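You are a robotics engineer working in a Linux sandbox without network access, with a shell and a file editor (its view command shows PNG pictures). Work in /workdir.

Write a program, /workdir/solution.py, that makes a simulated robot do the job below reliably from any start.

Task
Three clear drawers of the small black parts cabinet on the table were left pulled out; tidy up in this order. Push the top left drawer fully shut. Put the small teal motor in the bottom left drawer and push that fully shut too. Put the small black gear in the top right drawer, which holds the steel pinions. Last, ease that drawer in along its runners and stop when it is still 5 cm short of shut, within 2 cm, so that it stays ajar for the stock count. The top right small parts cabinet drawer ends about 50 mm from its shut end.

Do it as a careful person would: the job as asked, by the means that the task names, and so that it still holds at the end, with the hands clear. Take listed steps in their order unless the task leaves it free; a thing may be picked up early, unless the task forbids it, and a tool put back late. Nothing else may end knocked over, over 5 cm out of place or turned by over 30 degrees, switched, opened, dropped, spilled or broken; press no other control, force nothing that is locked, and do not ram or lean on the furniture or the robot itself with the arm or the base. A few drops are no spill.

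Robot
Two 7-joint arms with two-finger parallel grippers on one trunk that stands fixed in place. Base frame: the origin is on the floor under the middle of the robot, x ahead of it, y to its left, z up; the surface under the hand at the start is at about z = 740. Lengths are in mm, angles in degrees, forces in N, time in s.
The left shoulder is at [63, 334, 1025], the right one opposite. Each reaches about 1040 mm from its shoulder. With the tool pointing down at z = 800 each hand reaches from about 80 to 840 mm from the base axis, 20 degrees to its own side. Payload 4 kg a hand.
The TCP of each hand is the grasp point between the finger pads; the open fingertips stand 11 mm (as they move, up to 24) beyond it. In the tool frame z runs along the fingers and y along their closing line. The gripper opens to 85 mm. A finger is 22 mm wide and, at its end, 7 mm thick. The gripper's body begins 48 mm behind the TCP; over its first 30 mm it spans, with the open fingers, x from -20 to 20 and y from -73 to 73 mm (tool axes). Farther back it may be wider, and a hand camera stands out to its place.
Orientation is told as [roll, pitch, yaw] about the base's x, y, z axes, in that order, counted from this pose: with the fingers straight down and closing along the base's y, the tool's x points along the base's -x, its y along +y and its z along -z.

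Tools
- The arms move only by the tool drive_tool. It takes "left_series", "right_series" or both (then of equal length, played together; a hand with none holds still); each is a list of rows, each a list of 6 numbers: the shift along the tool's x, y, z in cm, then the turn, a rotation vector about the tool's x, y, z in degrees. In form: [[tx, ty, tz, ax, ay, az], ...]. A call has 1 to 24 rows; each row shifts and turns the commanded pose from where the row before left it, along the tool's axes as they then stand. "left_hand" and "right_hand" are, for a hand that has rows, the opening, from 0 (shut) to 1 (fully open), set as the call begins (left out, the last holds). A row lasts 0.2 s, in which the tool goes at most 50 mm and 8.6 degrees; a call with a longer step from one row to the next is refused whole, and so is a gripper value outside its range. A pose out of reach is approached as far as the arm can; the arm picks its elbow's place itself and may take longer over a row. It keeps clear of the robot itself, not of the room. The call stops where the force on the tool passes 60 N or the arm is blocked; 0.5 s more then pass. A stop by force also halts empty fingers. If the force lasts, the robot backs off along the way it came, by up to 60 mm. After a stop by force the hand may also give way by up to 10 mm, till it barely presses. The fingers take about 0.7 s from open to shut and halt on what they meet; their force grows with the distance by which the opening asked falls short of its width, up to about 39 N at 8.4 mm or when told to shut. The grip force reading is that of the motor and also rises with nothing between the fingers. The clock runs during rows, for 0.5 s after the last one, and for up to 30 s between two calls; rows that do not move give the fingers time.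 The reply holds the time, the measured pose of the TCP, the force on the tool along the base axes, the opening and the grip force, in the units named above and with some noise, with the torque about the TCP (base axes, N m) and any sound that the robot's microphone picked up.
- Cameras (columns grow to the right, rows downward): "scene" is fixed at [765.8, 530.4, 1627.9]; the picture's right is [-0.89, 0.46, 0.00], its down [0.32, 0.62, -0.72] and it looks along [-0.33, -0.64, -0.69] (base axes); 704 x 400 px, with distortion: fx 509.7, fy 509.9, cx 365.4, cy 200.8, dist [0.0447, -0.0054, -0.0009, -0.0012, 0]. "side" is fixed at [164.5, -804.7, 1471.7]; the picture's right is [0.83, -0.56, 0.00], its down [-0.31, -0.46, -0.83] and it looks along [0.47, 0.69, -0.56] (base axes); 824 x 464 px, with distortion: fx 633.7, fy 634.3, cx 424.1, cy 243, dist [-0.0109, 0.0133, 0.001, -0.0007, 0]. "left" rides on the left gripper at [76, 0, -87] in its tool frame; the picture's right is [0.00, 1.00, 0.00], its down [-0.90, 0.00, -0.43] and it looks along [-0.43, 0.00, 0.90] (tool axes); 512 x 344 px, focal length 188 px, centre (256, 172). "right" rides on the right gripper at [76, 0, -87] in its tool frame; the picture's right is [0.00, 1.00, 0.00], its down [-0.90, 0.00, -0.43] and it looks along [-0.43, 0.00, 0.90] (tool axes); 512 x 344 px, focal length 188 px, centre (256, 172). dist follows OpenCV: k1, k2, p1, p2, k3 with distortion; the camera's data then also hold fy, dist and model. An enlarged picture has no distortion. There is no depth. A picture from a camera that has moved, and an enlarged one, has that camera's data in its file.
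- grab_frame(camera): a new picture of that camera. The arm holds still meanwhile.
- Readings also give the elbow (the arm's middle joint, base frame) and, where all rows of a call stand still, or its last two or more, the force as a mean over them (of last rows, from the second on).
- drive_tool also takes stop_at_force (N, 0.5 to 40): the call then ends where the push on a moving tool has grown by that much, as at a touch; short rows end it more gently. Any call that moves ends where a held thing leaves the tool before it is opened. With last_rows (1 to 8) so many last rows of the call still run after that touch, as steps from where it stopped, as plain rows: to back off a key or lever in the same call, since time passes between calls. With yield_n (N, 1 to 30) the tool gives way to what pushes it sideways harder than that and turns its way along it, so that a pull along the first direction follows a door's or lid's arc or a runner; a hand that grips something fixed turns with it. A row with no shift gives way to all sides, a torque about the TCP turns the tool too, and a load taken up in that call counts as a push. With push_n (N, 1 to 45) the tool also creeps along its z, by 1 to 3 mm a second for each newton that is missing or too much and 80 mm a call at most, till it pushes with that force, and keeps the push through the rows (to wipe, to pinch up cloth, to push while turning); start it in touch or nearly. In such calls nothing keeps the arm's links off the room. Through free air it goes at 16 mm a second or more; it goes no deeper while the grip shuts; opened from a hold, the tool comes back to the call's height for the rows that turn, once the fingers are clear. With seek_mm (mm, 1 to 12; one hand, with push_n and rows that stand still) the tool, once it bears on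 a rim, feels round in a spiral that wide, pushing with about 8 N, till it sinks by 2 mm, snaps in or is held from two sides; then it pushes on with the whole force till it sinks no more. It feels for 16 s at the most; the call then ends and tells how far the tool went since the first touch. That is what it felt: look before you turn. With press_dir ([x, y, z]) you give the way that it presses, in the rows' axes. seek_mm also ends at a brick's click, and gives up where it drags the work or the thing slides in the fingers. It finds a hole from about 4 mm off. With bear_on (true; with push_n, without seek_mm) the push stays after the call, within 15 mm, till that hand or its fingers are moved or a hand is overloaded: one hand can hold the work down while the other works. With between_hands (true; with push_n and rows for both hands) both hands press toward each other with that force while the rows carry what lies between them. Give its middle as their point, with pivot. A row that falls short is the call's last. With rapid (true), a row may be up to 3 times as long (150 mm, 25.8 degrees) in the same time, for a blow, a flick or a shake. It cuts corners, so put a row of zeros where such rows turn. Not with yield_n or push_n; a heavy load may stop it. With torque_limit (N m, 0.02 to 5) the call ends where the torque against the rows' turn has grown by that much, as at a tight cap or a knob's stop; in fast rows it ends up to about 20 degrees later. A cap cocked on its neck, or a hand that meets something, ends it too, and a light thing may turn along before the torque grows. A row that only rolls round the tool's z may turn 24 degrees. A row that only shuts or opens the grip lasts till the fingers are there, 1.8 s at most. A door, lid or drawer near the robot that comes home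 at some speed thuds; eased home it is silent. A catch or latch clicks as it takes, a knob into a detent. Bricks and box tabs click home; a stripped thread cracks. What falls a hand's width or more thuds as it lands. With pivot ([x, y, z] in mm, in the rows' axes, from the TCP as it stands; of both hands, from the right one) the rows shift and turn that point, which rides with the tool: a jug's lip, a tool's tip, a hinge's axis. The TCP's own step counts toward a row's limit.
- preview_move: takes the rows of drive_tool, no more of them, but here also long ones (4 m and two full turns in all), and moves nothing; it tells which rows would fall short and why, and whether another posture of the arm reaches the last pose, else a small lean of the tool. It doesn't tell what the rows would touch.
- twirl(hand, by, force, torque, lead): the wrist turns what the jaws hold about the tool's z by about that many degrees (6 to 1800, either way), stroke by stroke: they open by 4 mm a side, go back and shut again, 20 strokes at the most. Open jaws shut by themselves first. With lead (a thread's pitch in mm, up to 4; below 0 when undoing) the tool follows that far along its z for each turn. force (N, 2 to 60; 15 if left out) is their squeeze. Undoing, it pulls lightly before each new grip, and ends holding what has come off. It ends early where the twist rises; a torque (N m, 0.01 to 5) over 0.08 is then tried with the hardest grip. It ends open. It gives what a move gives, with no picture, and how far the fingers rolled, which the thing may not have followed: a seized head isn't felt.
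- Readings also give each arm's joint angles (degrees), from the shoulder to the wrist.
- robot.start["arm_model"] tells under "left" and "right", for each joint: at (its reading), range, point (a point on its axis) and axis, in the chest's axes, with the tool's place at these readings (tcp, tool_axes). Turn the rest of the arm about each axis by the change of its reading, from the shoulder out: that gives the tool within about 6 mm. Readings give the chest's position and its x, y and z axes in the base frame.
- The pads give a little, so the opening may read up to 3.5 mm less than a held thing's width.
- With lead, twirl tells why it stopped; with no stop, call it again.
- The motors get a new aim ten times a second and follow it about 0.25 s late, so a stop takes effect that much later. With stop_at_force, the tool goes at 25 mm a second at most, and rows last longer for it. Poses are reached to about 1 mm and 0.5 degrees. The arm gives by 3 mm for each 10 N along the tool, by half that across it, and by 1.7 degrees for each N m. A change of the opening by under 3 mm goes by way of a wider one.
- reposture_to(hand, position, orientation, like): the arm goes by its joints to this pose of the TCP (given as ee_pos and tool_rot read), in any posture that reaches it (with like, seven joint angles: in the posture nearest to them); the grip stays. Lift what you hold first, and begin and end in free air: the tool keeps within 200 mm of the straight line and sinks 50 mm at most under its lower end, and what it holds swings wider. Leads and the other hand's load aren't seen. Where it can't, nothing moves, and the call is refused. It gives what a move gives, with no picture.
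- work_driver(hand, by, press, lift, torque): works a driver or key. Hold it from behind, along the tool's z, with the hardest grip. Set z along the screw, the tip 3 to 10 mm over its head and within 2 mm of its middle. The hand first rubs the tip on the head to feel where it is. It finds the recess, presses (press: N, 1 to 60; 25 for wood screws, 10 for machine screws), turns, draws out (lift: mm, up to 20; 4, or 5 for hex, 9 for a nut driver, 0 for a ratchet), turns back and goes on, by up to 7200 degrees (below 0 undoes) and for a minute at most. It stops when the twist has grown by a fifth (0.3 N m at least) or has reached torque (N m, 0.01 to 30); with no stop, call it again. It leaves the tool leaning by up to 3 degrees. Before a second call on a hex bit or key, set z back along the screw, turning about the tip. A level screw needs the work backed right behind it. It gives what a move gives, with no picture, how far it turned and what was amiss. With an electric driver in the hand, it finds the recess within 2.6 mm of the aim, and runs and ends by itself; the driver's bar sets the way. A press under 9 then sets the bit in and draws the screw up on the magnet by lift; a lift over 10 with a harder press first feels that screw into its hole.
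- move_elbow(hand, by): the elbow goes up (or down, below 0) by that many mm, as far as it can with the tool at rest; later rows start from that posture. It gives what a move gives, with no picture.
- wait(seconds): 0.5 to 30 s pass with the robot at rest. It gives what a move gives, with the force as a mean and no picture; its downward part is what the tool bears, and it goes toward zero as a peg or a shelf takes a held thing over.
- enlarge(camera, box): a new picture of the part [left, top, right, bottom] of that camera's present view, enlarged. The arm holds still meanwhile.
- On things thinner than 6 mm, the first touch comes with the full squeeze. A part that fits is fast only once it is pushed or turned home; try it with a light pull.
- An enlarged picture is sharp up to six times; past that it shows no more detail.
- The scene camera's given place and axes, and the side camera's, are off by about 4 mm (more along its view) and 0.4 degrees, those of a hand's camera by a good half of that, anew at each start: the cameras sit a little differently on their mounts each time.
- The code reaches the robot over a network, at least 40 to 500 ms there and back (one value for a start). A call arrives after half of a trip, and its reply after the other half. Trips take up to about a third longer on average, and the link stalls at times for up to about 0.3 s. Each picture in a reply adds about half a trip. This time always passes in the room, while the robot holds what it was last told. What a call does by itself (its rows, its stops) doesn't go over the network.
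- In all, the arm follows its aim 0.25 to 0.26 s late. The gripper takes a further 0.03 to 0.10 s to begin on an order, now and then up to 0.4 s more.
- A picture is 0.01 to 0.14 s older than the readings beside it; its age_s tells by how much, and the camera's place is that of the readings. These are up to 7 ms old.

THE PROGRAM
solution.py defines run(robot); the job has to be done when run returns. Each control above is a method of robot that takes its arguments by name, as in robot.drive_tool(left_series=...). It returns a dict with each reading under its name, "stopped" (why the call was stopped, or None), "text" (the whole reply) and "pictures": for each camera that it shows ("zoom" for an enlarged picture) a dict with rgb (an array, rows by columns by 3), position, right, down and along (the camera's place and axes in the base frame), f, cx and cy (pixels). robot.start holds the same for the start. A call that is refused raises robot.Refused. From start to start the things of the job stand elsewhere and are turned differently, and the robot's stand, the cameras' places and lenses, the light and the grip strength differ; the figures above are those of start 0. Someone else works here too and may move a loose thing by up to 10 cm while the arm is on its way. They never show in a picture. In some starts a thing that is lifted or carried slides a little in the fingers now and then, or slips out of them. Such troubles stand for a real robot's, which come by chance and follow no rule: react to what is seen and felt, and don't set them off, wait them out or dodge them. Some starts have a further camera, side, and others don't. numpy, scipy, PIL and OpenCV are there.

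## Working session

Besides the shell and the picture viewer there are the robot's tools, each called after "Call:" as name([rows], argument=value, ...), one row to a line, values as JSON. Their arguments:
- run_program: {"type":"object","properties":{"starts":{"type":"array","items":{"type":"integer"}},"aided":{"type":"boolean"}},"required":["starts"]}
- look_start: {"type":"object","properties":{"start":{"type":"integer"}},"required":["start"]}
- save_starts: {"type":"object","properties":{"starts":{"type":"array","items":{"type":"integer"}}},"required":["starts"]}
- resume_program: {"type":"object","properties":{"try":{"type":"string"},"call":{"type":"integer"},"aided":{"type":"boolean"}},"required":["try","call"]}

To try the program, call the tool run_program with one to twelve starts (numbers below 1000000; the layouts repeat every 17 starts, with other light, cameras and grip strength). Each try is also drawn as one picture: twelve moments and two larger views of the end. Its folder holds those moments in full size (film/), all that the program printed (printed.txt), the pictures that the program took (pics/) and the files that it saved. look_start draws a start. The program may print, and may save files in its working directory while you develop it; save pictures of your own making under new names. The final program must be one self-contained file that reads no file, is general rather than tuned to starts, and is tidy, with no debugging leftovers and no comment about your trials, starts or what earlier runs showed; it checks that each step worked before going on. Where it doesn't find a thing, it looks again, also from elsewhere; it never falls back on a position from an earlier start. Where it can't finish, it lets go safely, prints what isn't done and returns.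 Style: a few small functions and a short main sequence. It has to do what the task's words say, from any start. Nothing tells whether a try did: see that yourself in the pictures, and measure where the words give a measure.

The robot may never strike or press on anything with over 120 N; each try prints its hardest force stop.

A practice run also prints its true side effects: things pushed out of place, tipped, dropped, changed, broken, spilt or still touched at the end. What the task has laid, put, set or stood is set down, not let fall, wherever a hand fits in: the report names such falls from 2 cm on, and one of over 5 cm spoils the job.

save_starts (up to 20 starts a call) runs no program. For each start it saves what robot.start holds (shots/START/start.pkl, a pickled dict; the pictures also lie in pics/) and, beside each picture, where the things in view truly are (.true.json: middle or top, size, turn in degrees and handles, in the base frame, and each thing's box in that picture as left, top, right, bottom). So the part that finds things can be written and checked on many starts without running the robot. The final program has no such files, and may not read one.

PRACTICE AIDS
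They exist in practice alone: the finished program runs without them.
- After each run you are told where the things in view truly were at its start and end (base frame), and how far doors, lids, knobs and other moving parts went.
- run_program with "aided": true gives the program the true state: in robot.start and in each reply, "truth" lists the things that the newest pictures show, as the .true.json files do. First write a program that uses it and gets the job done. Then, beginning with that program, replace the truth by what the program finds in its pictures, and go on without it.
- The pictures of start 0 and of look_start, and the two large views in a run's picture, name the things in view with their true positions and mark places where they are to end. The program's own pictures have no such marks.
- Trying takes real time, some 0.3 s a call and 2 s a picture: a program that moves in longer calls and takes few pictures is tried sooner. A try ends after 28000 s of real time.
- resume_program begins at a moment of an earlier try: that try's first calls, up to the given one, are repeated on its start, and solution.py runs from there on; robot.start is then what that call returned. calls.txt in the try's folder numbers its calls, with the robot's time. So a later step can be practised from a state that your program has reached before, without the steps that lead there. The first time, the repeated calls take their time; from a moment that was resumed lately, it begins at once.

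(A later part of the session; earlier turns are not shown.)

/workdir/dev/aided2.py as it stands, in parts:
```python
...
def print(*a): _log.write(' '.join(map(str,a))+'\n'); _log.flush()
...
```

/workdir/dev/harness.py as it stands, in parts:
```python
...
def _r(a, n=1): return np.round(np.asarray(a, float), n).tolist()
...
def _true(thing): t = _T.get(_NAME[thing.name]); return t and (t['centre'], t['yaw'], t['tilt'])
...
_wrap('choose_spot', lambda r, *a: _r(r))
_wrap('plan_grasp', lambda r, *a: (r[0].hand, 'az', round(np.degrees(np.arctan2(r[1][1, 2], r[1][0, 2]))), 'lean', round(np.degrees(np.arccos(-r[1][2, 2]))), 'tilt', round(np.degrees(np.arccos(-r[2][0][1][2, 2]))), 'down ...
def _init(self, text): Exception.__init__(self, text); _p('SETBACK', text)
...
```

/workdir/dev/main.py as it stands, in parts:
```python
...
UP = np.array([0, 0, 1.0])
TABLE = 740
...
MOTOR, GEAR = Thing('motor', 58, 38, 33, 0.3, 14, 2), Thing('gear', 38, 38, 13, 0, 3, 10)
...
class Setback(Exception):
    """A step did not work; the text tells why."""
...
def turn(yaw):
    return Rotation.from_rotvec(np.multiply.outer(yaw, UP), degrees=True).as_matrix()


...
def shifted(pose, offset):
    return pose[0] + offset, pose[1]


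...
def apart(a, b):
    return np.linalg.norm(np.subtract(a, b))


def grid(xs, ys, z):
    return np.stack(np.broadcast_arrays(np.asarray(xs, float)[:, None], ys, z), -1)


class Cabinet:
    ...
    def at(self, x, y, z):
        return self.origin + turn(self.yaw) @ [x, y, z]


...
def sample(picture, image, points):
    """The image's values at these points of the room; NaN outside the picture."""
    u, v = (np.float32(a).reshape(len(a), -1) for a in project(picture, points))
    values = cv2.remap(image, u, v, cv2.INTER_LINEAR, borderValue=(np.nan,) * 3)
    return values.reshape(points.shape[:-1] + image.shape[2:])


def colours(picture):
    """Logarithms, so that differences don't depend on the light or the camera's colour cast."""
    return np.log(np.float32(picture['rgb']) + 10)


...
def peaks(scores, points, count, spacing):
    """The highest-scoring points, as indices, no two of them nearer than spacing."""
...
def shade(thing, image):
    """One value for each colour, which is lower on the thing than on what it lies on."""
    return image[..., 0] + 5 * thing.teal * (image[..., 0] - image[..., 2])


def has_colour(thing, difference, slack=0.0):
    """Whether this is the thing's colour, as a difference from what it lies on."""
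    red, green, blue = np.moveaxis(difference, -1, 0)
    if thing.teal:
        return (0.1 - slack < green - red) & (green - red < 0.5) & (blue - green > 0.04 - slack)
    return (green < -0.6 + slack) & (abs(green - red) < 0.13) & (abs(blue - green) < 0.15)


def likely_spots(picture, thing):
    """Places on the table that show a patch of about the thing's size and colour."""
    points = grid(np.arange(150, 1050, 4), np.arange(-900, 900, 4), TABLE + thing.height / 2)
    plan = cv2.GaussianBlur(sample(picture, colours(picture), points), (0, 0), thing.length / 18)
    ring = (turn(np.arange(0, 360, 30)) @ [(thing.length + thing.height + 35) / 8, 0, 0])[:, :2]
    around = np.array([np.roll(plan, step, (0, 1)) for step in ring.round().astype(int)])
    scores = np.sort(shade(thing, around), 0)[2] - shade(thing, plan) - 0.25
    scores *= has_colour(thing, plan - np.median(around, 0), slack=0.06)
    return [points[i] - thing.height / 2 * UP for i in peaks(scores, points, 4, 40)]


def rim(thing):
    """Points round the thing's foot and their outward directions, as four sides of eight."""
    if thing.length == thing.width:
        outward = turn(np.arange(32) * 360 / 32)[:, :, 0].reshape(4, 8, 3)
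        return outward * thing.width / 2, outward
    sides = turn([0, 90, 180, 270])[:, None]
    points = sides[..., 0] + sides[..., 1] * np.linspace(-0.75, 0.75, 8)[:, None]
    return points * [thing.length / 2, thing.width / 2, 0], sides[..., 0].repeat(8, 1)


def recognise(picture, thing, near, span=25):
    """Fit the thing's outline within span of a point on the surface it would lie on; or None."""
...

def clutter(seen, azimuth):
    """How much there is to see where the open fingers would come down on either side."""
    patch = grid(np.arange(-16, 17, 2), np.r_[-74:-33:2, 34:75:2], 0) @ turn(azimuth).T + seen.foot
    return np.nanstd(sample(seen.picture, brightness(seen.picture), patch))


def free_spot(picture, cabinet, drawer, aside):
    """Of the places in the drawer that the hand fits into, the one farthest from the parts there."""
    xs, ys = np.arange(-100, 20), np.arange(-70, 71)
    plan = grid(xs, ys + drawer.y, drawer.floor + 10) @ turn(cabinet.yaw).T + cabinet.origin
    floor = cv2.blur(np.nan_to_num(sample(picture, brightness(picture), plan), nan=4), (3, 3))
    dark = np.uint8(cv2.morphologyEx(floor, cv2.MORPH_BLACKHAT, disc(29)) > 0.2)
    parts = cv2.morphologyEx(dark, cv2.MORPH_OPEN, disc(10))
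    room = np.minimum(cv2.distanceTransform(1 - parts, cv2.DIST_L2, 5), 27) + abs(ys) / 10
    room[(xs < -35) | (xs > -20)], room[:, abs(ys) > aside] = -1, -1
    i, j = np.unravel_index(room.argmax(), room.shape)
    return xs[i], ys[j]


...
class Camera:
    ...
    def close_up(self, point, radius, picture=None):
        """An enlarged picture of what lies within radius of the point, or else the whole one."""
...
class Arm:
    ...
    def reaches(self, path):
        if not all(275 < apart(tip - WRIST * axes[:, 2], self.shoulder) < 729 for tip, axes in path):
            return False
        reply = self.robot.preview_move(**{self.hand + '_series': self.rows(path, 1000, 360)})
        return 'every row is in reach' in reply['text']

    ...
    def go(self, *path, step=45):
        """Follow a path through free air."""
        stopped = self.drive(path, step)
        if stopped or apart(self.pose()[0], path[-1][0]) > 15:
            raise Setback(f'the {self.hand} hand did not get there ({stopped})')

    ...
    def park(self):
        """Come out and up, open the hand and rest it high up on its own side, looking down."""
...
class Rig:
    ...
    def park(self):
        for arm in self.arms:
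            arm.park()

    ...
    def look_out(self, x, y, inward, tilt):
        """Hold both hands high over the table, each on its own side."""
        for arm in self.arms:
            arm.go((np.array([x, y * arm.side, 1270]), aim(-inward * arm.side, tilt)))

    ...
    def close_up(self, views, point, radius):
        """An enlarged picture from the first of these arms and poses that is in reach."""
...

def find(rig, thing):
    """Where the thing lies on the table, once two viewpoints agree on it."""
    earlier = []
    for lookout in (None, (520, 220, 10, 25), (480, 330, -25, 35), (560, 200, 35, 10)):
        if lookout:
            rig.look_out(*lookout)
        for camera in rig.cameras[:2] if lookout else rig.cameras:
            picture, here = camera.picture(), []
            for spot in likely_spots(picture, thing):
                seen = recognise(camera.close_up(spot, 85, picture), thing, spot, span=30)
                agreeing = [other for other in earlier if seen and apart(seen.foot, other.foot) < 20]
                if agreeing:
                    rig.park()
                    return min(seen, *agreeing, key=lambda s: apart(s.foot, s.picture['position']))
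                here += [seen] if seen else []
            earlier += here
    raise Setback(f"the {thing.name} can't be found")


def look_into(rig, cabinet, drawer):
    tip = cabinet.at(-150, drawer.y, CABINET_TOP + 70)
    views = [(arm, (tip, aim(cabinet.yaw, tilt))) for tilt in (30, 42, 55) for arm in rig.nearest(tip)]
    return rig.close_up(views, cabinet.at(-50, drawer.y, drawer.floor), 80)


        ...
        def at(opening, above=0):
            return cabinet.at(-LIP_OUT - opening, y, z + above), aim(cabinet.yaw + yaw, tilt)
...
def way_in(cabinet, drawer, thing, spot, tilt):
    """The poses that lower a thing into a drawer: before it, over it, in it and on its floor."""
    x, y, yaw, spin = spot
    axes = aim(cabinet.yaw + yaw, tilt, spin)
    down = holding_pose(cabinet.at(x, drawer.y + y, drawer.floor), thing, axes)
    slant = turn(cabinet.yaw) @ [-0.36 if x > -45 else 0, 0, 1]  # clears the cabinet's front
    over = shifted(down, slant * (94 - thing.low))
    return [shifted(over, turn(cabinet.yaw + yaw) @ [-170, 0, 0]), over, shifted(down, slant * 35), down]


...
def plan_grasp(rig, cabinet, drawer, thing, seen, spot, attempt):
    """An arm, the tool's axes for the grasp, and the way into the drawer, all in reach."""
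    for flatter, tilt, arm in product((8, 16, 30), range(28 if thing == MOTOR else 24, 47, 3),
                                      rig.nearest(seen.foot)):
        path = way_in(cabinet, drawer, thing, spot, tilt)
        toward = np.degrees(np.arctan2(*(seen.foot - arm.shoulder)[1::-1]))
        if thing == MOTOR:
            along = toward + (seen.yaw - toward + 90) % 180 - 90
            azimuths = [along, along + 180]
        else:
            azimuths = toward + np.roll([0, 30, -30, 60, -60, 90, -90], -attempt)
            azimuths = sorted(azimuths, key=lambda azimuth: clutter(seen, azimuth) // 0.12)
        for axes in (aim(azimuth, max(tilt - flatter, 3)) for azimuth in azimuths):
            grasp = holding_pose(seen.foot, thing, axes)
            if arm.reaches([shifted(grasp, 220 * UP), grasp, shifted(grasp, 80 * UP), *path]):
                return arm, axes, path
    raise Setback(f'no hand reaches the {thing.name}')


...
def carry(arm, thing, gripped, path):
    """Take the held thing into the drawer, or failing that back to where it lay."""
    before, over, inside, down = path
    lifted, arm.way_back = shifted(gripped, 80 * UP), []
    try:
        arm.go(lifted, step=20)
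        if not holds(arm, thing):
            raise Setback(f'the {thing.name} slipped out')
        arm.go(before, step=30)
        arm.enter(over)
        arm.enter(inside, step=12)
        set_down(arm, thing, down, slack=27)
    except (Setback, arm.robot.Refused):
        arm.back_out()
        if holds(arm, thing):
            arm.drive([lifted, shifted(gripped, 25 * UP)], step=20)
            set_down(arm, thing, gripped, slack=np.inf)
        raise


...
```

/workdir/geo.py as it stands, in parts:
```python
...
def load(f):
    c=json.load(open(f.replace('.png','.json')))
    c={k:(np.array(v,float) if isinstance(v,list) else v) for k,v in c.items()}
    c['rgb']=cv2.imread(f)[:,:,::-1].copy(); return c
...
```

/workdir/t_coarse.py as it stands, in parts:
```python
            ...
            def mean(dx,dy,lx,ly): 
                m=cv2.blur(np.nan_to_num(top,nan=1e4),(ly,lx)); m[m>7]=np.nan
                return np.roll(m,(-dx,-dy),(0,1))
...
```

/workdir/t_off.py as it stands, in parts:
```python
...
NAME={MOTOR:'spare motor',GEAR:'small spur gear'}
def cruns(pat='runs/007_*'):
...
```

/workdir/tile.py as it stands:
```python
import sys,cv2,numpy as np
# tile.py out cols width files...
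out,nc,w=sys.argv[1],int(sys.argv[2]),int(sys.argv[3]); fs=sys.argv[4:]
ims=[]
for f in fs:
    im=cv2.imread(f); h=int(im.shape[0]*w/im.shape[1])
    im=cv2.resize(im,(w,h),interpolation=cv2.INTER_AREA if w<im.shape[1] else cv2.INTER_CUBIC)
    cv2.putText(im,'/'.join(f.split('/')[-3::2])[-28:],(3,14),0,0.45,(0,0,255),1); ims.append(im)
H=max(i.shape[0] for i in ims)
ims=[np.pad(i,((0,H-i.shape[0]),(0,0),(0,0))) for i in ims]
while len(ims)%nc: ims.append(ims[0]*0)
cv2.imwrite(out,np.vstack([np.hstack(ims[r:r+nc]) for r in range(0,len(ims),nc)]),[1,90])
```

```bash
cd /workdir && for s in 34 35 36 37 38 39; do echo "== $s"; grep -h "SETBACK\|REFUSED\|left the tool\|thud\|plan_grasp\|choose_spot" runs/009_start$s/log.txt | cut -c1-200; done; echo; for s in 37 38 39; do echo == $s; tac runs/009_start$s/log.txt | sed '/plan_grasp/q' | tac | head -22 | cut -c1-170; done
```

```text
== 34
choose_spot[#55 0.0s] [-56.2, -3.0, -18.0, 0.0]
plan_grasp[#56 0.0s] ('right', 'az', 82, 'lean', 20, 'tilt', 28, 'down', [780.5, -228.9, 770.7])
  #68 t=118.5 r go [565.8, -82.8, 847.9] gap 0.0 j [46, 32, 19, 107, 3, 18, -26] elb 1378 stopped in row 11 (right hand): the held thing left the tool 
SETBACK the right hand did not get there (stopped in row 11 (right hand): the held thing left the tool; the commanded pose is now the measured one)
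choose_spot[#82 0.0s] [-56.2, -3.0, -18.0, 0.0]
plan_grasp[#83 0.0s] ('right', 'az', 84, 'lean', 20, 'tilt', 28, 'down', [780.5, -228.9, 770.7])
choose_spot[#142 0.0s] [-21.0, -13.0, -9.8, -16.9]
plan_grasp[#143 0.0s] ('right', 'az', 62, 'lean', 16, 'tilt', 24, 'down', [809.3, -350.0, 913.8])
== 35
choose_spot[#58 0.0s] [-56.5, -3.0, -18.0, 0.0]
plan_grasp[#59 0.0s] ('left', 'az', -1, 'lean', 26, 'tilt', 34, 'down', [880.7, -28.8, 771.7])
SETBACK the motor is not where it was
choose_spot[#84 0.0s] [-56.5, -3.0, -18.0, 0.0]
plan_grasp[#85 0.0s] ('left', 'az', 2, 'lean', 26, 'tilt', 34, 'down', [880.7, -28.8, 771.7])
choose_spot[#152 0.0s] [-20.0, -13.0, -9.8, -16.9]
plan_grasp[#153 0.3s] ('right', 'az', 38, 'lean', 25, 'tilt', 33, 'down', [907.7, -150.0, 915.2])
== 36
choose_spot[#54 0.0s] [-55.8, -3.0, -18.0, 0.0]
plan_grasp[#55 0.0s] ('left', 'az', -6, 'lean', 20, 'tilt', 28, 'down', [831.4, -76.8, 770.7])
choose_spot[#114 0.0s] [-20.0, -13.0, -9.8, -16.9]
plan_grasp[#115 0.0s] ('right', 'az', 14, 'lean', 16, 'tilt', 24, 'down', [860.6, -197.6, 913.8])
== 37
choose_spot[#78 0.0s] [-56.0, -3.0, -18.0, 0.0]
plan_grasp[#79 0.0s] ('left', 'az', -164, 'lean', 20, 'tilt', 28, 'down', [730.8, -79.9, 770.7])
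SETBACK the motor is not where it was
choose_spot[#126 0.0s] [-56.0, -3.0, -18.0, 0.0]
plan_grasp[#127 0.0s] ('left', 'az', -178, 'lean', 20, 'tilt', 28, 'down', [730.8, -79.9, 770.7])
choose_spot[#189 0.0s] [-20.0, -13.0, -9.8, -16.9]
plan_grasp[#190 0.0s] ('right', 'az', 52, 'lean', 16, 'tilt', 24, 'down', [760.1, -201.0, 913.8])
== 38
choose_spot[#56 0.0s] [-55.5, -3.0, -18.0, 0.0]
plan_grasp[#57 0.0s] ('left', 'az', 144, 'lean', 20, 'tilt', 28, 'down', [731.9, -79.4, 770.7])
choose_spot[#117 0.0s] [-22.0, -13.0, -9.8, -16.9]
plan_grasp[#118 0.0s] ('right', 'az', 44, 'lean', 16, 'tilt', 24, 'down', [758.2, -200.5, 913.8])
== 39
choose_spot[#57 0.0s] [-56.2, -3.0, -18.0, 0.0]
plan_grasp[#58 0.0s] ('left', 'az', -32, 'lean', 20, 'tilt', 28, 'down', [781.1, 171.8, 770.7])
  #70 t=110.0 l go [493.8, 359.6, 844.4] gap 0.0 j [-14, 22, 4, 126, -52, 23, 91] elb 1415 stopped in row 8 (left hand): the held thing left the tool 
SETBACK the left hand did not get there (stopped in row 8 (left hand): the held thing left the tool; the commanded pose is now the measured one)
choose_spot[#88 0.0s] [-56.2, -3.0, -18.0, 0.0]
plan_grasp[#89 0.0s] ('left', 'az', -29, 'lean', 20, 'tilt', 28, 'down', [781.1, 171.8, 770.7])
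SETBACK the motor is not where it was
choose_spot[#118 0.0s] [-56.2, -3.0, -18.0, 0.0]
plan_grasp[#119 0.0s] ('left', 'az', -34, 'lean', 20, 'tilt', 28, 'down', [781.1, 171.8, 770.7])
choose_spot[#179 0.0s] [-21.0, -13.0, -9.8, -16.9]
plan_grasp[#180 0.0s] ('left', 'az', 37, 'lean', 16, 'tilt', 24, 'down', [809.2, 50.7, 913.8])

== 37
plan_grasp[#190 0.0s] ('right', 'az', 52, 'lean', 16, 'tilt', 24, 'down', [760.1, -201.0, 913.8])
  #191 t=305.1 r go [340.8, 29.1, 962.4] gap 85.3 j [29, 15, -28, 106, 11, 46, -10] elb 1433  
  #192 t=306.5 r grip [342.1, 29.4, 963.0] gap 64.7 j [29, 15, -28, 106, 11, 46, -9] elb 1430  
  #193 t=308.1 r go [345.0, 33.3, 820.6] gap 64.7 j [39, 29, -17, 118, 24, 20, -22] elb 1393  
recognise[#195 0.0s] ('gear', 'near', [344.0, 32.0, 740.0], ([346.5, 25.0, 740.0], -1.0), ([346.0, 26.0, 746.0], 30.0, 0))
  #196 t=310.2 r go [345.0, 26.2, 800.9] gap 64.7 j [40, 30, -14, 120, 26, 16, -23] elb 1389  
  #197 t=313.8 r feel [349.6, 26.5, 748.6] gap 64.7 j [46, 37, -5, 122, 28, 5, -25] elb 1359  
recognise[#199 0.0s] ('gear', 'near', [346.0, 25.0, 740.0], ([347.5, 25.0, 740.0], -4.0), ([346.0, 26.0, 746.0], 30.0, 0))
  #200 t=316.6 r grip [349.5, 26.5, 748.6] gap 39.1 j [46, 37, -5, 122, 28, 5, -25] elb 1359  
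  #201 t=318.4 r go [352.2, 25.4, 828.1] gap 39.1 j [36, 28, -18, 118, 23, 21, -20] elb 1400  
  #202 t=321.5 r go [559.9, -172.2, 1004.6] gap 39.1 j [24, 16, -3, 96, 20, 50, -30] elb 1428  
  #203 t=323.5 r go [726.6, -201.8, 1002.2] gap 39.1 j [13, 36, -5, 65, 16, 58, -15] elb 1363  
  #204 t=325.3 r go [746.4, -200.4, 950.7] gap 39.1 j [13, 40, -4, 66, 17, 52, -17] elb 1344  
  #205 t=328.9 r feel [755.7, -201.6, 929.7] gap 39.1 j [13, 43, -4, 66, 17, 50, -17] elb 1332 stopped in row 14 (right hand): touch 
  #206 t=331.0 r grip [754.6, -201.0, 930.3] gap 45.8 j [13, 42, -4, 66, 17, 50, -17] elb 1335  
  #207 t=332.2 r go [745.3, -201.0, 949.9] gap 45.8 j [13, 40, -4, 67, 16, 52, -16] elb 1347  
  #208 t=335.0 r go [561.3, -171.0, 1003.8] gap 46.3 j [24, 17, -4, 96, 20, 50, -31] elb 1429  
  #209 t=336.4 r go [562.2, -167.2, 1128.8] gap 46.3 j [23, 14, -5, 76, 16, 71, -24] elb 1432  
  #210 t=337.7 r grip [562.2, -167.1, 1127.6] gap 85.5 j [23, 14, -5, 76, 17, 71, -24] elb 1433  
  #211 t=340.7 r park [379.7, -370.6, 1227.4] gap 85.5 j [-1, 4, 7, 65, -1, 111, 8] elb 1446  
  #213 t=343.8 r go [628.3, -186.3, 1044.9] gap 85.5 j [14, 18, -7, 90, 17, 46, -29] elb 1428  
  #216 t=346.0 r go [630.0, -187.8, 1129.6] gap 85.5 j [14, 16, -8, 76, 14, 60, -24] elb 1430  
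== 38
plan_grasp[#118 0.0s] ('right', 'az', 44, 'lean', 16, 'tilt', 24, 'down', [758.2, -200.5, 913.8])
  #119 t=251.1 r go [431.5, 22.0, 968.0] gap 85.1 j [27, 20, -22, 96, 11, 49, -9] elb 1420  
  #120 t=253.2 r grip [430.8, 23.3, 967.1] gap 64.2 j [27, 21, -22, 96, 11, 49, -9] elb 1419  
  #121 t=255.0 r go [431.8, 22.9, 821.0] gap 64.2 j [33, 33, -15, 108, 19, 25, -16] elb 1377  
recognise[#123 0.0s] ('gear', 'near', [432.0, 22.0, 740.0], ([431.5, 22.5, 740.0], 4.0), ([431.0, 23.0, 746.0], -73.0, 0))
  #124 t=257.9 r go [431.3, 22.1, 800.9] gap 64.2 j [34, 35, -13, 109, 20, 22, -17] elb 1369  
  #125 t=261.6 r feel [432.3, 22.1, 745.8] gap 64.2 j [39, 41, -7, 111, 22, 12, -20] elb 1342  
recognise[#127 0.0s] ('gear', 'near', [432.0, 22.0, 740.0], ([430.5, 22.0, 740.0], -2.0), ([431.0, 23.0, 746.0], -73.0, 0))
  #128 t=265.1 r grip [432.6, 22.4, 746.6] gap 40.3 j [39, 41, -7, 111, 22, 12, -20] elb 1343  
  #129 t=267.1 r go [433.0, 21.9, 826.8] gap 40.3 j [34, 32, -14, 108, 18, 26, -16] elb 1382  
  #130 t=270.2 r go [559.1, -171.2, 1004.5] gap 40.3 j [26, 16, 0, 96, 18, 49, -28] elb 1431  
  #131 t=272.4 r go [725.9, -200.2, 1003.2] gap 40.3 j [15, 36, -2, 65, 13, 58, -14] elb 1367  
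  #132 t=274.3 r go [745.2, -201.2, 949.4] gap 40.3 j [15, 40, -1, 67, 14, 52, -14] elb 1345  
  #133 t=278.2 r feel [753.6, -199.7, 928.5] gap 40.3 j [15, 43, -1, 66, 14, 50, -15] elb 1335 stopped in row 14 (right hand): touch 
  #134 t=279.6 r grip [752.6, -199.3, 929.3] gap 47.1 j [15, 42, 0, 67, 14, 50, -16] elb 1334  
  #135 t=281.0 r go [745.2, -201.1, 947.8] gap 47.1 j [14, 40, -2, 67, 13, 51, -14] elb 1345  
  #136 t=284.0 r go [559.0, -172.5, 1004.4] gap 47.1 j [26, 16, 0, 96, 18, 49, -28] elb 1428  
  #137 t=285.6 r go [559.1, -172.3, 1130.3] gap 47.1 j [25, 13, -2, 77, 15, 71, -21] elb 1435  
  #138 t=287.2 r grip [558.9, -172.2, 1130.2] gap 85.3 j [25, 13, -2, 77, 15, 71, -21] elb 1435  
  #139 t=290.5 r park [380.6, -370.3, 1227.2] gap 85.3 j [-4, 4, 5, 65, 0, 111, 8] elb 1444  
  #141 t=294.1 r go [629.2, -189.2, 1044.8] gap 85.3 j [15, 18, -6, 89, 17, 46, -29] elb 1424  
  #144 t=296.8 r go [628.2, -190.6, 1131.0] gap 85.3 j [14, 16, -7, 76, 14, 61, -24] elb 1433  
== 39
plan_grasp[#180 0.0s] ('left', 'az', 37, 'lean', 16, 'tilt', 24, 'down', [809.2, 50.7, 913.8])
  #181 t=248.6 l go [345.6, 215.5, 970.9] gap 85.1 j [10, 1, -28, 119, 19, 58, -85] elb 1447  
  #182 t=249.9 l grip [346.2, 215.3, 970.1] gap 64.3 j [10, 1, -28, 119, 19, 58, -85] elb 1445  
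  #183 t=251.3 l go [354.0, 212.8, 816.2] gap 64.3 j [21, 22, -21, 134, 48, 32, -121] elb 1416  
recognise[#185 0.0s] ('gear', 'near', [351.0, 214.0, 740.0], ([353.5, 212.5, 740.0], -6.0), ([353.0, 213.0, 746.0], -42.0, 0))
  #186 t=252.5 l go [353.6, 212.8, 801.9] gap 64.3 j [23, 24, -18, 135, 53, 29, -126] elb 1412  
  #187 t=255.9 l feel [354.1, 213.5, 746.5] gap 64.3 j [33, 34, -6, 137, 76, 19, -150] elb 1376  
recognise[#189 0.0s] ('gear', 'near', [354.0, 212.0, 740.0], ([353.5, 212.5, 740.0], -6.0), ([353.0, 213.0, 746.0], -42.0, 0))
  #190 t=257.4 l grip [354.4, 213.3, 746.8] gap 39.1 j [33, 34, -6, 137, 76, 20, -149] elb 1377  
  #191 t=258.9 l go [354.6, 212.3, 826.2] gap 39.1 j [20, 20, -22, 133, 46, 33, -118] elb 1419  
  #192 t=261.9 l go [609.6, 80.8, 1007.0] gap 38.8 j [5, 29, -36, 83, 33, 54, -58] elb 1397  
  #193 t=263.9 l go [775.1, 50.6, 1004.0] gap 38.8 j [15, 53, -33, 36, 36, 73, -42] elb 1278  
  #194 t=265.5 l go [797.7, 50.0, 948.7] gap 38.8 j [14, 58, -34, 38, 39, 68, -43] elb 1250  
  #195 t=268.5 l feel [801.6, 52.6, 932.2] gap 38.8 j [13, 59, -34, 39, 39, 65, -43] elb 1247 stopped in row 12 (left hand): touch 
  #196 t=269.5 l grip [800.6, 51.8, 932.1] gap 45.5 j [13, 58, -34, 40, 39, 65, -43] elb 1248  
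  #197 t=270.5 l go [798.8, 50.5, 949.8] gap 46.1 j [14, 58, -34, 37, 39, 68, -43] elb 1252  
  #198 t=273.2 l go [608.3, 78.9, 1005.6] gap 46.1 j [6, 29, -38, 83, 35, 55, -60] elb 1393  
  #199 t=274.4 l go [608.2, 78.8, 1128.5] gap 45.6 j [6, 27, -41, 63, 30, 75, -51] elb 1402  
  #200 t=275.6 l grip [608.1, 78.3, 1128.2] gap 85.0 j [6, 27, -41, 63, 30, 75, -51] elb 1402  
  #201 t=279.3 l park [379.8, 370.0, 1227.3] gap 85.0 j [-10, 4, -2, 64, 0, 112, 7] elb 1441  
  #203 t=282.5 l go [678.1, 59.3, 1045.2] gap 85.0 j [28, 31, -6, 68, 22, 56, -40] elb 1385  
  #206 t=283.8 l go [679.6, 61.2, 1131.9] gap 85.0 j [28, 31, -6, 53, 20, 71, -34] elb 1386  
```

```bash
cd /workdir && cat geo.py | head -30; cat > plan.py <<'E'
import sys,cv2,numpy as np
sys.path.insert(0,'dev')
import main as M
from geo import load
f=sys.argv[1]; p=load(f)
pts=M.grid(np.arange(1000,200,-1),np.arange(500,-500,-1),float(sys.argv[3]) if len(sys.argv)>3 else 760)
im=np.nan_to_num(M.sample(p,np.float32(p['rgb']),pts)).astype(np.uint8)[...,::-1].copy()
for x in range(300,1000,100): cv2.line(im,(0,1000-x),(12,1000-x),(0,0,255)); cv2.putText(im,str(x),(14,1004-x),0,.45,(0,0,255))
for y in range(-400,500,100): cv2.line(im,(500-y,0),(500-y,12),(0,0,255)); cv2.putText(im,str(y),(485-y,26),0,.45,(0,0,255))
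cv2.imwrite(sys.argv[2],im)
E
ls runs/008_start34/pics | tail -60 | grep -v zoom | grep png; grep -A14 "held thing left" runs/009_start34/log.txt | grep recognise | head -3; grep -A14 "held thing left" runs/009_start39/log.txt | grep recognise | head -3
```

```text
import json,cv2,numpy as np
def load(f):
    c=json.load(open(f.replace('.png','.json')))
    c={k:(np.array(v,float) if isinstance(v,list) else v) for k,v in c.items()}
    c['rgb']=cv2.imread(f)[:,:,::-1].copy(); return c
def proj(c,P):
    d=np.asarray(P,float)-c['position']; z=d@c['along']; x=d@c['right']/z; y=d@c['down']/z
    if 'dist' in c:
        k1,k2,p1,p2,k3=c['dist']; r=x*x+y*y; g=1+k1*r+k2*r*r+k3*r**3
        x,y=x*g+2*p1*x*y+p2*(r+2*x*x),y*g+p1*(r+2*y*y)+2*p2*x*y
    return np.stack([c['cx']+c['f']*x,c['cy']+c.get('fy',c['f'])*y],-1)
def ray(c,u,v):
    d=c['along']+c['right']*(u-c['cx'])/c['f']+c['down']*(v-c['cy'])/c['f']; return d/np.linalg.norm(d)
def tri(obs):
    A=np.zeros((3,3));b=np.zeros(3)
    for c,(u,v) in obs:
        d=ray(c,u,v);M=np.eye(3)-np.outer(d,d);A+=M;b+=M@c['position']
    P=np.linalg.solve(A,b); return P.round(1),[float(np.linalg.norm(proj(c,P)-uv).round(1)) for c,uv in obs]
def rect(c,o,eu,ev,ur,vr,s=6,grid=10):
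    u=np.arange(ur[0],ur[1],1/s);v=np.arange(vr[1],vr[0],-1/s)
    P=np.array(o,float)+u[None,:,None]*np.array(eu)+v[:,None,None]*np.array(ev)
    m=proj(c,P).astype(np.float32); im=cv2.remap(c['rgb'][:,:,::-1].copy(),m[...,0],m[...,1],cv2.INTER_CUBIC)
    im=(255*(im/255.)**0.7).astype(np.uint8)
    o=im.copy()
    for a in range(int(np.ceil(ur[0]/grid))*grid,int(ur[1]),grid):
        x=int((a-ur[0])*s); cv2.line(o,(x,0),(x,9999),(0,0,255),1)
        if a%(2*grid)==0: cv2.putText(im,str(a),(x+2,12),0,.4,(0,0,255));cv2.putText(o,str(a),(x+2,12),0,.4,(0,0,255))
    for a in range(int(np.ceil(vr[0]/grid))*grid,int(vr[1]),grid):
        y=int((vr[1]-a)*s); cv2.line(o,(0,y),(9999,y),(0,0,255),1); cv2.putText(im,str(a),(2,y-2),0,.4,(0,0,255));cv2.putText(o,str(a),(2,y-2),0,.4,(0,0,255))
    return cv2.addWeighted(im,.75,o,.25,0)
187_left.png
192_right.png
199_left.png
204_right.png
212_left.png
217_right.png
recognise[#78 0.1s] ('motor', 'near', [774.0, -224.0, 752.0], None, ([512.0, -19.0, 756.0], -6.0, 0))
recognise[#80 0.1s] ('motor', 'near', [510.0, -12.0, 740.0], ([511.0, -16.5, 740.0], -94.0), ([512.0, -19.0, 756.0], -6.0, 0))
recognise[#82 0.1s] ('motor', 'near', [510.0, -28.0, 740.0], ([510.5, -18.5, 740.0], -96.0), ([512.0, -19.0, 756.0], -6.0, 0))
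recognise[#80 0.1s] ('motor', 'near', [775.0, 177.0, 752.0], None, ([408.0, 460.0, 756.0], 57.0, 0))
recognise[#82 0.1s] ('motor', 'near', [418.0, 452.0, 740.0], ([403.0, 461.5, 740.0], -28.5), ([408.0, 460.0, 756.0], 57.0, 0))
recognise[#83 0.1s] ('motor', 'near', [378.0, 464.0, 740.0], ([403.0, 461.5, 740.0], -28.5), ([408.0, 460.0, 756.0], 57.0, 0))
```

```bash
cd /workdir && python plan.py runs/008_start34/pics/192_right.png v/p1.jpg 750 && python tile.py v/p2.jpg 2 640 runs/008_start34/pics/192_right.png runs/008_start34/pics/204_right.png runs/008_start34/pics/217_right.png runs/008_start34/pics/163_right.png
```

```text
(no output)
```

View /workdir/v/p1.jpg

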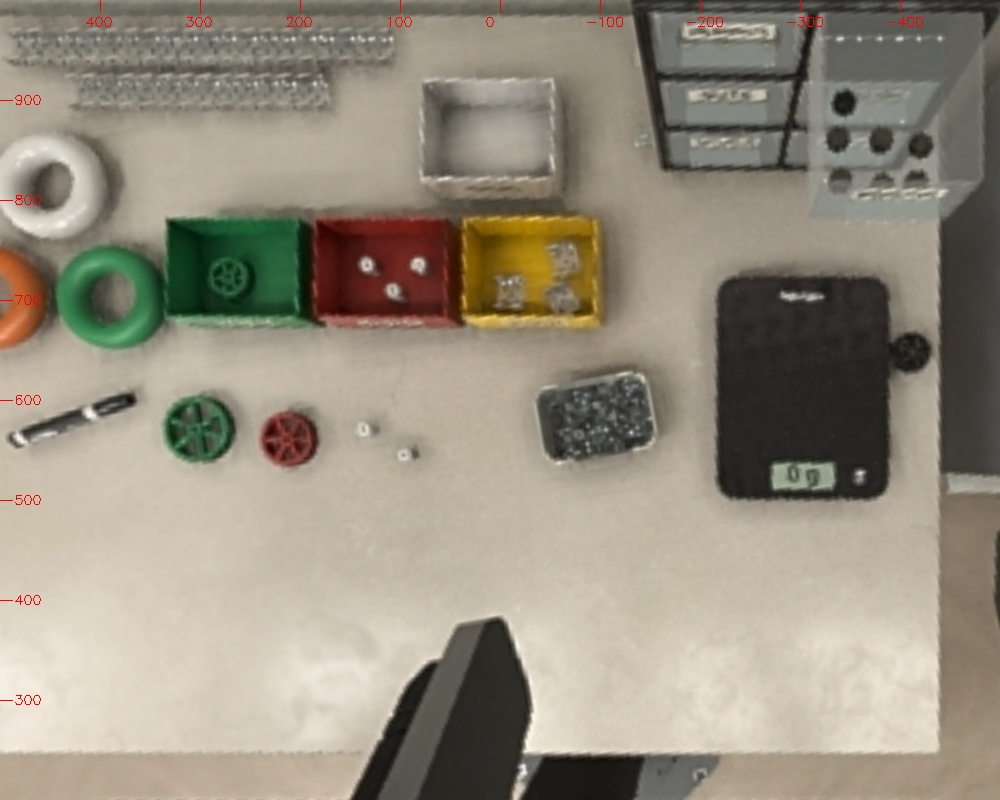

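View /workdir/v/p2.jpg

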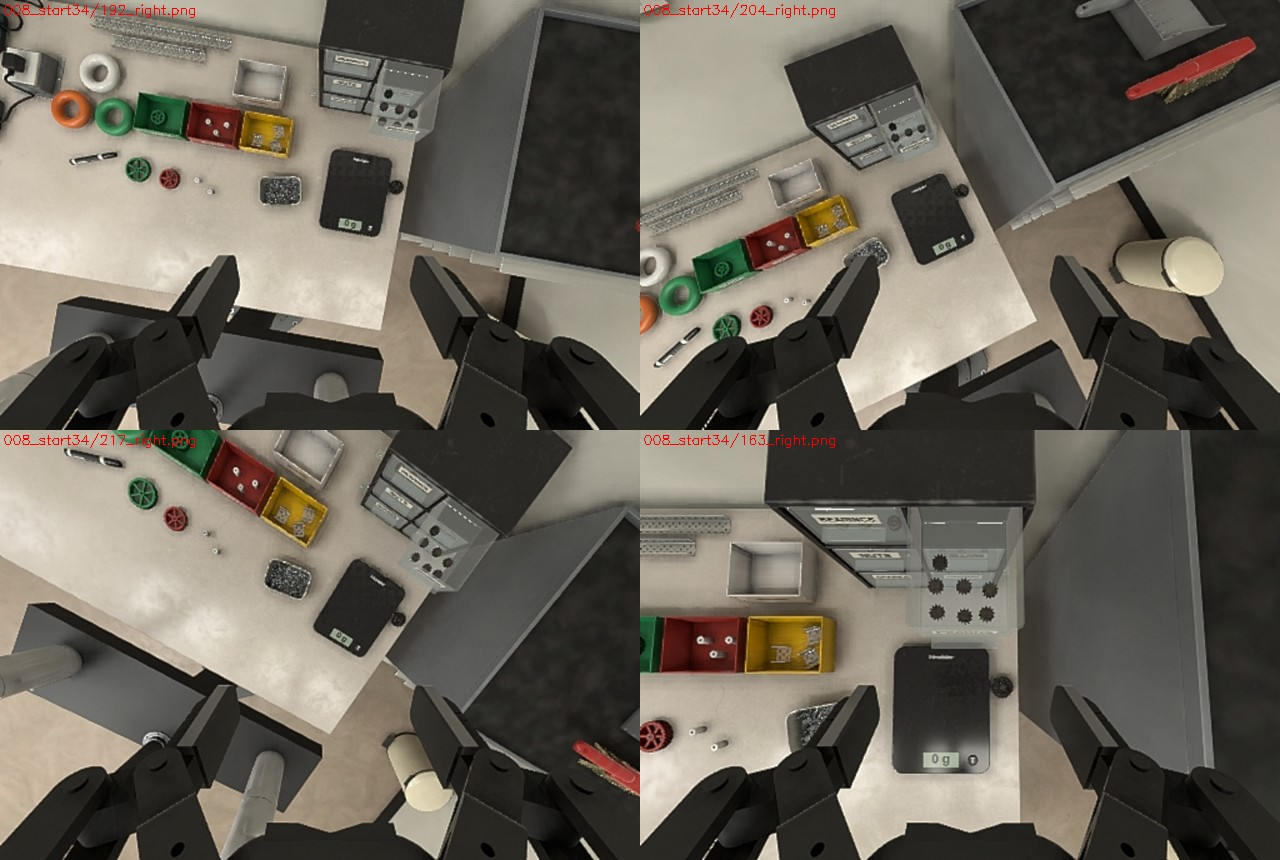

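```bash
cd /workdir && cat obs.py t_off.py | head -120; python - <<'E'
import json,glob
for s in range(17):
    f=glob.glob(f'shots/{s}/pics/*scene*.true.json')+glob.glob(f'shots/{s}/pics/*.true.json')
    T={}
    for g in f:
        d=json.load(open(g)); d=d if isinstance(d,list) else d.get('things',d)
        for t in d: T[t['name']]=t
    c=T['top left small parts cabinet drawer']['centre']; o=(c[0]+10,c[1]-57)
    print(s,o,[(T[n]['centre'][:2],[T[n]['centre'][0]-o[0],T[n]['centre'][1]-o[1]]) for n in ('spare motor','small spur gear') if n in T])
E
```

```text
import pickle,glob,numpy as np,cv2
def runs(pat='runs/007_*'):
    for d in sorted(glob.glob(pat)):
        try: o=pickle.load(open(d+'/obs.pkl','rb'))
        except FileNotFoundError: continue
        yield d.split('start')[-1],o
def sheet(items,out,nc,w):
    ims=[]
    for name,rgb in items:
        im=np.ascontiguousarray(np.clip(rgb,0,255).astype(np.uint8)[:,:,::-1] if rgb.ndim==3 else cv2.cvtColor(np.clip(rgb,0,255).astype(np.uint8),cv2.COLOR_GRAY2BGR)); h=int(im.shape[0]*w/im.shape[1])
        im=cv2.resize(im,(w,h),interpolation=cv2.INTER_AREA if w<im.shape[1] else cv2.INTER_CUBIC)
        cv2.putText(im,name,(3,12),0,0.42,(0,0,255),1); ims.append(im)
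    H=max(i.shape[0] for i in ims)
    ims=[np.pad(i,((0,H-i.shape[0]),(0,0),(0,0))) for i in ims]
    while len(ims)%nc: ims.append(ims[0]*0)
    cv2.imwrite(out,np.vstack([np.hstack(ims[r:r+nc]) for r in range(0,len(ims),nc)]),[1,88])
import sys,time,warnings; sys.path.insert(0,'dev'); warnings.simplefilter('ignore')
from obs import *; from main import *
NAME={MOTOR:'spare motor',GEAR:'small spur gear'}
def cruns(pat='runs/007_*'):
    for s,o in runs(pat):
        cams={}
        for b in o['obs']:
            if b['tag']=='park' and b['cam'] in('left','right'):
                cams[b['cam']]=Camera(None,b['cam']); cams[b['cam']].error=np.array(mount_error(b['pic']))
        for b in o['obs']:
            if b['cam'] in cams: b['pic']=cams[b['cam']].corrected(b['pic'])
        yield s,o
if __name__=='__main__':
  for s,o in cruns():
    c,yaw=o['cab']; t=time.time(); O=o['obs']
    print(s,'zoom axes',np.abs(np.subtract(O[0]['pic']['along'],O[1]['pic']['along'])).max().round(3))
    g=cabinet_guesses([b['pic'] for b in O if b['tag']=='survey'])
    print('  guess',(g[0].origin-c).round(),g[0].yaw,round(time.time()-t,1))
    b=[b for b in O if b['tag']=='zclose'][0]; cab,q=read_labels(b['pic'],g[0]); print('  close',(cab.origin-c).round(1),cab.yaw,list(map(float,cab.openings.values())),np.round(list(q.values()),2))
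    for th,n in NAME.items():
        print('  ',th.name,[(b['cam'],[int(apart(p[:2],b['truth'][n]['centre'][:2])) for p in likely_spots(b['pic'],th)]) for b in O if b['tag']=='park'])
    b=[b for b in O if b['tag']=='zpinions'][0]; print('  spot',free_spot(b['pic'],cab,TOP_RIGHT),recognise(b['pic'],GEAR,cab.at(-55,-57,166),45) is not None)
0 (830.0, -280.0) [([415.0, 153.0], [-415.0, 433.0]), ([361.0, -146.0], [-469.0, 134.0])]
1 (930.0, -80.0) [([460.0, 239.0], [-470.0, 319.0]), ([578.0, 51.0], [-352.0, 131.0])]
2 (880.0, -130.0) [([326.0, 60.0], [-554.0, 190.0]), ([541.0, 120.0], [-339.0, 250.0])]
3 (780.0, -130.0) [([382.0, 259.0], [-398.0, 389.0]), ([346.0, 26.0], [-434.0, 156.0])]
4 (780.0, -130.0) [([327.0, 139.0], [-453.0, 269.0]), ([431.0, 23.0], [-349.0, 153.0])]
5 (830.0, 120.0) [([364.0, 512.0], [-466.0, 392.0]), ([353.0, 213.0], [-477.0, 93.0])]
6 (880.0, -130.0) [([426.0, 172.0], [-454.0, 302.0]), ([383.0, -48.0], [-497.0, 82.0])]
7 (930.0, -80.0) [([464.0, 62.0], [-466.0, 142.0]), ([573.0, 70.0], [-357.0, 150.0])]
8 (786.0, -511.0) [([476.0, -2.0], [-310.0, 509.0]), ([577.0, -106.0], [-209.0, 405.0])]
9 (930.0, -480.0) [([504.0, -241.0], [-426.0, 239.0]), ([448.0, -361.0], [-482.0, 119.0])]
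10 (930.0, -80.0) [([476.0, 210.0], [-454.0, 290.0]), ([399.0, 26.0], [-531.0, 106.0])]
11 (780.0, -30.0) [([429.0, 281.0], [-351.0, 311.0]), ([352.0, 48.0], [-428.0, 78.0])]
12 (930.0, 20.0) [([455.0, 145.0], [-475.0, 125.0]), ([557.0, 259.0], [-373.0, 239.0])]
13 (880.0, -230.0) [([379.0, -121.0], [-501.0, 109.0]), ([498.0, -46.0], [-382.0, 184.0])]
14 (880.0, 270.0) [([524.0, 511.0], [-356.0, 241.0]), ([378.0, 380.0], [-502.0, 110.0])]
15 (880.0, -230.0) [([375.0, -40.0], [-505.0, 190.0]), ([528.0, -104.0], [-352.0, 126.0])]
16 (830.0, -280.0) [([315.0, 48.0], [-515.0, 328.0]), ([431.0, -125.0], [-399.0, 155.0])]
```

```bash
cd /workdir && python - <<'E'
s=open('dev/main.py').read()
a=s.index('def likely_spots'); b=s.index('def rim(')
s=s[:a]+'''def likely_spots(picture, thing):
    """Places on the table that show a patch of about the thing's size and colour."""
    points = grid(np.arange(150, 1050, 4), np.arange(-800, 800, 4), TABLE + thing.height / 2)
    plan = cv2.GaussianBlur(sample(picture, colours(picture), points), (0, 0), thing.length / 18)
    ring = (turn(np.arange(0, 360, 30)) @ [(thing.length + thing.height + 25) / 8, 0, 0])[:, :2]
    around = np.array([np.roll(plan, step, (0, 1)) for step in ring.round().astype(int)])
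    contrast = np.sort(np.nan_to_num(shade(thing, around) - shade(thing, plan)), 0)
    scores = np.minimum(contrast[:5], 0.9).mean(0) + 0.5
    scores *= (contrast[4] > 0.25) & has_colour(thing, plan - np.median(around, 0), slack=0.06)
    return [points[i] - thing.height / 2 * UP for i in peaks(scores, points, 6, thing.length + 10)]


'''+s[b:]
s=s.replace('''def clutter(seen''','''def confirmed(one, other):
    """The nearer of two sightings, at the height where their lines of sight meet; or None."""
    def raised(seen, height):
        sight = seen.picture['position'] - seen.foot
        return seen.foot + sight * height / sight[2]

    nearer = min(one, other, key=lambda seen: apart(seen.foot, seen.picture['position']))
    gaps = {height: apart(raised(one, height), raised(other, height)) for height in range(0, 51, 2)}
    height = 0 if gaps[0] < 15 else min(gaps, key=gaps.get)
    return nearer._replace(foot=raised(nearer, height)) if gaps[height] < 15 else None


def clutter(seen''')
a=s.index('def find(rig'); b=s.index('def look_into(')
s=s[:a]+'''def find(rig, thing):
    """Where the thing lies, once two viewpoints agree on it."""
    earlier = []
    for lookout in (None, (520, 220, 10, 25), (480, 330, -25, 35), (560, 200, 35, 10)):
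        if lookout:
            rig.look_out(*lookout)
        for camera in rig.cameras[:2] if lookout else rig.cameras:
            picture, here = camera.picture(), []
            for spot in likely_spots(picture, thing):
                if seen := recognise(camera.close_up(spot, 85, picture), thing, spot, span=30):
                    here.append(seen)
                    for sure in filter(None, (confirmed(seen, other) for other in earlier)):
                        rig.park()
                        return sure
            earlier += here
    raise Setback(f"the {thing.name} can't be found")


'''+s[b:]
s=s.replace("room[(xs < -35) | (xs > -20)]","room[(xs < -35) | (xs > -16)]")
s=s.replace('''    """The poses that lower a thing into a drawer: before it, over it, in it and on its floor."""
''','''    """The poses that take a thing into a drawer: abreast, before, over and in it, and on its floor."""
''')
s=s.replace('''    return [shifted(over, turn(cabinet.yaw + yaw) @ [-170, 0, 0]), over, shifted(down, slant * 35), down]
''','''    before = shifted(over, turn(cabinet.yaw + yaw) @ [-170, 0, 0])
    abreast = cabinet.at(-390, drawer.y + 40, 115), axes
    return [abreast, before, over, shifted(down, slant * 35), down]
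''')
s=s.replace('''            if arm.reaches([shifted(grasp, 220 * UP), grasp, shifted(grasp, 80 * UP), *path]):
                return arm, axes, path
''','''            for route in (path, path[1:]):
                if arm.reaches([shifted(grasp, 220 * UP), grasp, shifted(grasp, 80 * UP), *route]):
                    return arm, axes, route
''')
s=s.replace("    before, over, inside, down = path\n","    *approach, over, inside, down = path\n").replace("arm.go(before, step=30)","arm.go(*approach, step=30)")
open('dev/main.py','w').write(s)
h=open('dev/harness.py').read()
h=h.replace("'down', _r(r[2][-1][0])))","'down', _r(r[2][-1][0]), 'legs', len(r[2])))\n_wrap('find', lambda r, rig, th: (_r(r.foot), float(r.yaw), _true(th)))")
open('dev/harness.py','w').write(h)
E
cat > t_spots.py <<'E'
from t_off import *
from geo import load
import collections
ranks=collections.Counter()
for s,o in cruns():
    for th,n in NAME.items():
        out=[]
        for b in o['obs']:
            if b['tag']=='park' and n in b['truth']:
                d=[int(apart(p[:2],b['truth'][n]['centre'][:2])) for p in likely_spots(b['pic'],th)]
                k=next((i for i,x in enumerate(d) if x<30),None); out.append((b['cam'],k,len(d),d[k] if k is not None else None))
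        print(s,th.name,out)
for f in sorted(glob.glob('runs/008_start34/pics/*.png')):
    if 'zoom' in f or int(f.split('/')[-1][:3])<163: continue
    p=load(f); sp=likely_spots(p,GEAR); print(f[-14:],[int(apart(q[:2],(647,-409))) for q in sp],[r.foot.round() for q in sp if (r:=recognise(p,GEAR,q,30))])
E
python t_spots.py
```

```text
19 motor [('left', 0, 3, 17), ('right', 0, 3, 16), ('scene', 4, 6, 17), ('side', 1, 6, 21)]
19 gear [('left', 0, 6, 7), ('right', 0, 6, 10), ('scene', 0, 6, 11), ('side', 0, 6, 10)]
20 motor [('left', 1, 4, 12), ('right', 0, 4, 17), ('scene', 0, 6, 16), ('side', 0, 6, 12)]
20 gear [('left', 0, 6, 4), ('right', 0, 6, 2), ('scene', 0, 6, 12), ('side', 0, 6, 10)]
21 motor [('left', 0, 4, 12), ('right', 0, 3, 11), ('scene', 0, 6, 4), ('side', 0, 6, 14)]
21 gear [('left', 0, 6, 9), ('right', 0, 6, 5), ('scene', 0, 6, 13), ('side', 0, 6, 3)]
23 motor [('left', 0, 3, 8), ('right', 0, 3, 14), ('scene', 0, 6, 5), ('side', 0, 6, 16)]
23 gear [('left', 0, 6, 9), ('right', 0, 6, 8), ('scene', 0, 6, 12), ('side', 0, 6, 9)]
24 motor [('left', 0, 2, 10), ('right', 0, 3, 15), ('scene', 0, 6, 17), ('side', 1, 6, 10)]
24 gear [('left', 1, 4, 15), ('right', 2, 6, 11), ('scene', 0, 6, 9), ('side', None, 6, None)]
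27 motor [('left', 0, 2, 10), ('right', None, 1, None), ('scene', None, 6, None), ('side', 0, 6, 15)]
27 gear [('left', 0, 4, 9), ('right', 0, 6, 2), ('scene', None, 6, None), ('side', 1, 6, 3)]
30 motor [('left', 0, 3, 9), ('right', 0, 3, 9), ('scene', 0, 6, 4), ('side', None, 6, None)]
30 gear [('left', 0, 6, 12), ('right', 0, 6, 8), ('scene', 0, 6, 10), ('side', None, 6, None)]
31 motor [('left', 0, 5, 9), ('right', None, 3, None), ('scene', 0, 6, 3), ('side', None, 6, None)]
31 gear [('left', 0, 6, 4), ('right', None, 6, None), ('scene', 0, 6, 4), ('side', 0, 6, 11)]
32 motor [('left', 0, 3, 5), ('right', 0, 4, 8), ('scene', 0, 6, 3), ('side', 0, 6, 12)]
32 gear [('left', 0, 6, 6), ('right', 0, 6, 7), ('scene', 0, 6, 10), ('side', 4, 6, 8)]
33 motor [('left', 0, 1, 15), ('right', 0, 2, 17), ('scene', 0, 6, 13), ('side', None, 6, None)]
33 gear [('left', 0, 5, 5), ('right', 1, 6, 5), ('scene', 0, 6, 14), ('side', 1, 6, 14)]
/163_right.png [329, 257, 227, 496, 181, 199] []
s/168_left.png [699, 960, 733] []
/170_right.png [477, 213, 131, 542, 473, 367] []
/175_scene.png [512, 240, 5, 403, 457, 147] []
s/180_side.png [71, 625, 555, 421, 462, 504] [array([466., 196., 740.])]
s/187_left.png [1060, 1149, 952, 1064, 539, 327] []
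/192_right.png [888, 691, 439, 794, 938, 259] []
s/199_left.png [1057, 425, 959, 1145, 1064, 873] []
/204_right.png [513, 798, 509, 294, 474, 826] []
s/212_left.png [1059, 1153, 941, 873, 994, 629] []
/217_right.png [377, 592, 240, 465, 362, 925] []
```

```bash
cd /workdir && cat > t_dbg.py <<'E'
from t_off import *
from geo import load
thing=GEAR
for f in ['163_right','175_scene','192_right','204_right','217_right']:
    picture=load(f'runs/008_start34/pics/{f}.png')
    points = grid(np.arange(150, 1050, 4), np.arange(-800, 800, 4), TABLE + thing.height / 2)
    plan = cv2.GaussianBlur(sample(picture, colours(picture), points), (0, 0), thing.length / 18)
    ring = (turn(np.arange(0, 360, 30)) @ [(thing.length + thing.height + 25) / 8, 0, 0])[:, :2]
    around = np.array([np.roll(plan, step, (0, 1)) for step in ring.round().astype(int)])
    i,j=np.unravel_index(np.linalg.norm(points-[647,-409,746],axis=-1).argmin(),points.shape[:2])
    print(f,np.sort(around[:,i,j,0]-plan[i,j,0]).round(2),(plan-np.median(around,0))[i,j].round(2), recognise(picture,GEAR,np.array([647,-409,740.]),20) is not None)
E
python t_dbg.py
```

```text
163_right [-0.16 -0.1  -0.03  0.36  0.43  0.47  0.66  0.78  1.01  1.02  1.11  1.14] [-0.56 -0.55 -0.53] False
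175_scene [0.28 0.29 0.3  0.54 0.6  0.87 0.92 0.93 1.26 1.3  1.42 1.49] [-0.89 -0.91 -0.95] False
192_right [0.02 0.02 0.09 0.43 0.43 0.43 0.67 0.8  1.07 1.09 1.18 1.21] [-0.55 -0.55 -0.55] False
204_right [0.05 0.11 0.15 0.51 0.54 0.55 0.72 0.79 1.07 1.08 1.15 1.16] [-0.63 -0.63 -0.64] False
217_right [-0.08 -0.05 -0.04  0.31  0.37  0.41  0.62  0.75  1.01  1.04  1.15  1.18] [-0.52 -0.52 -0.52] False
```

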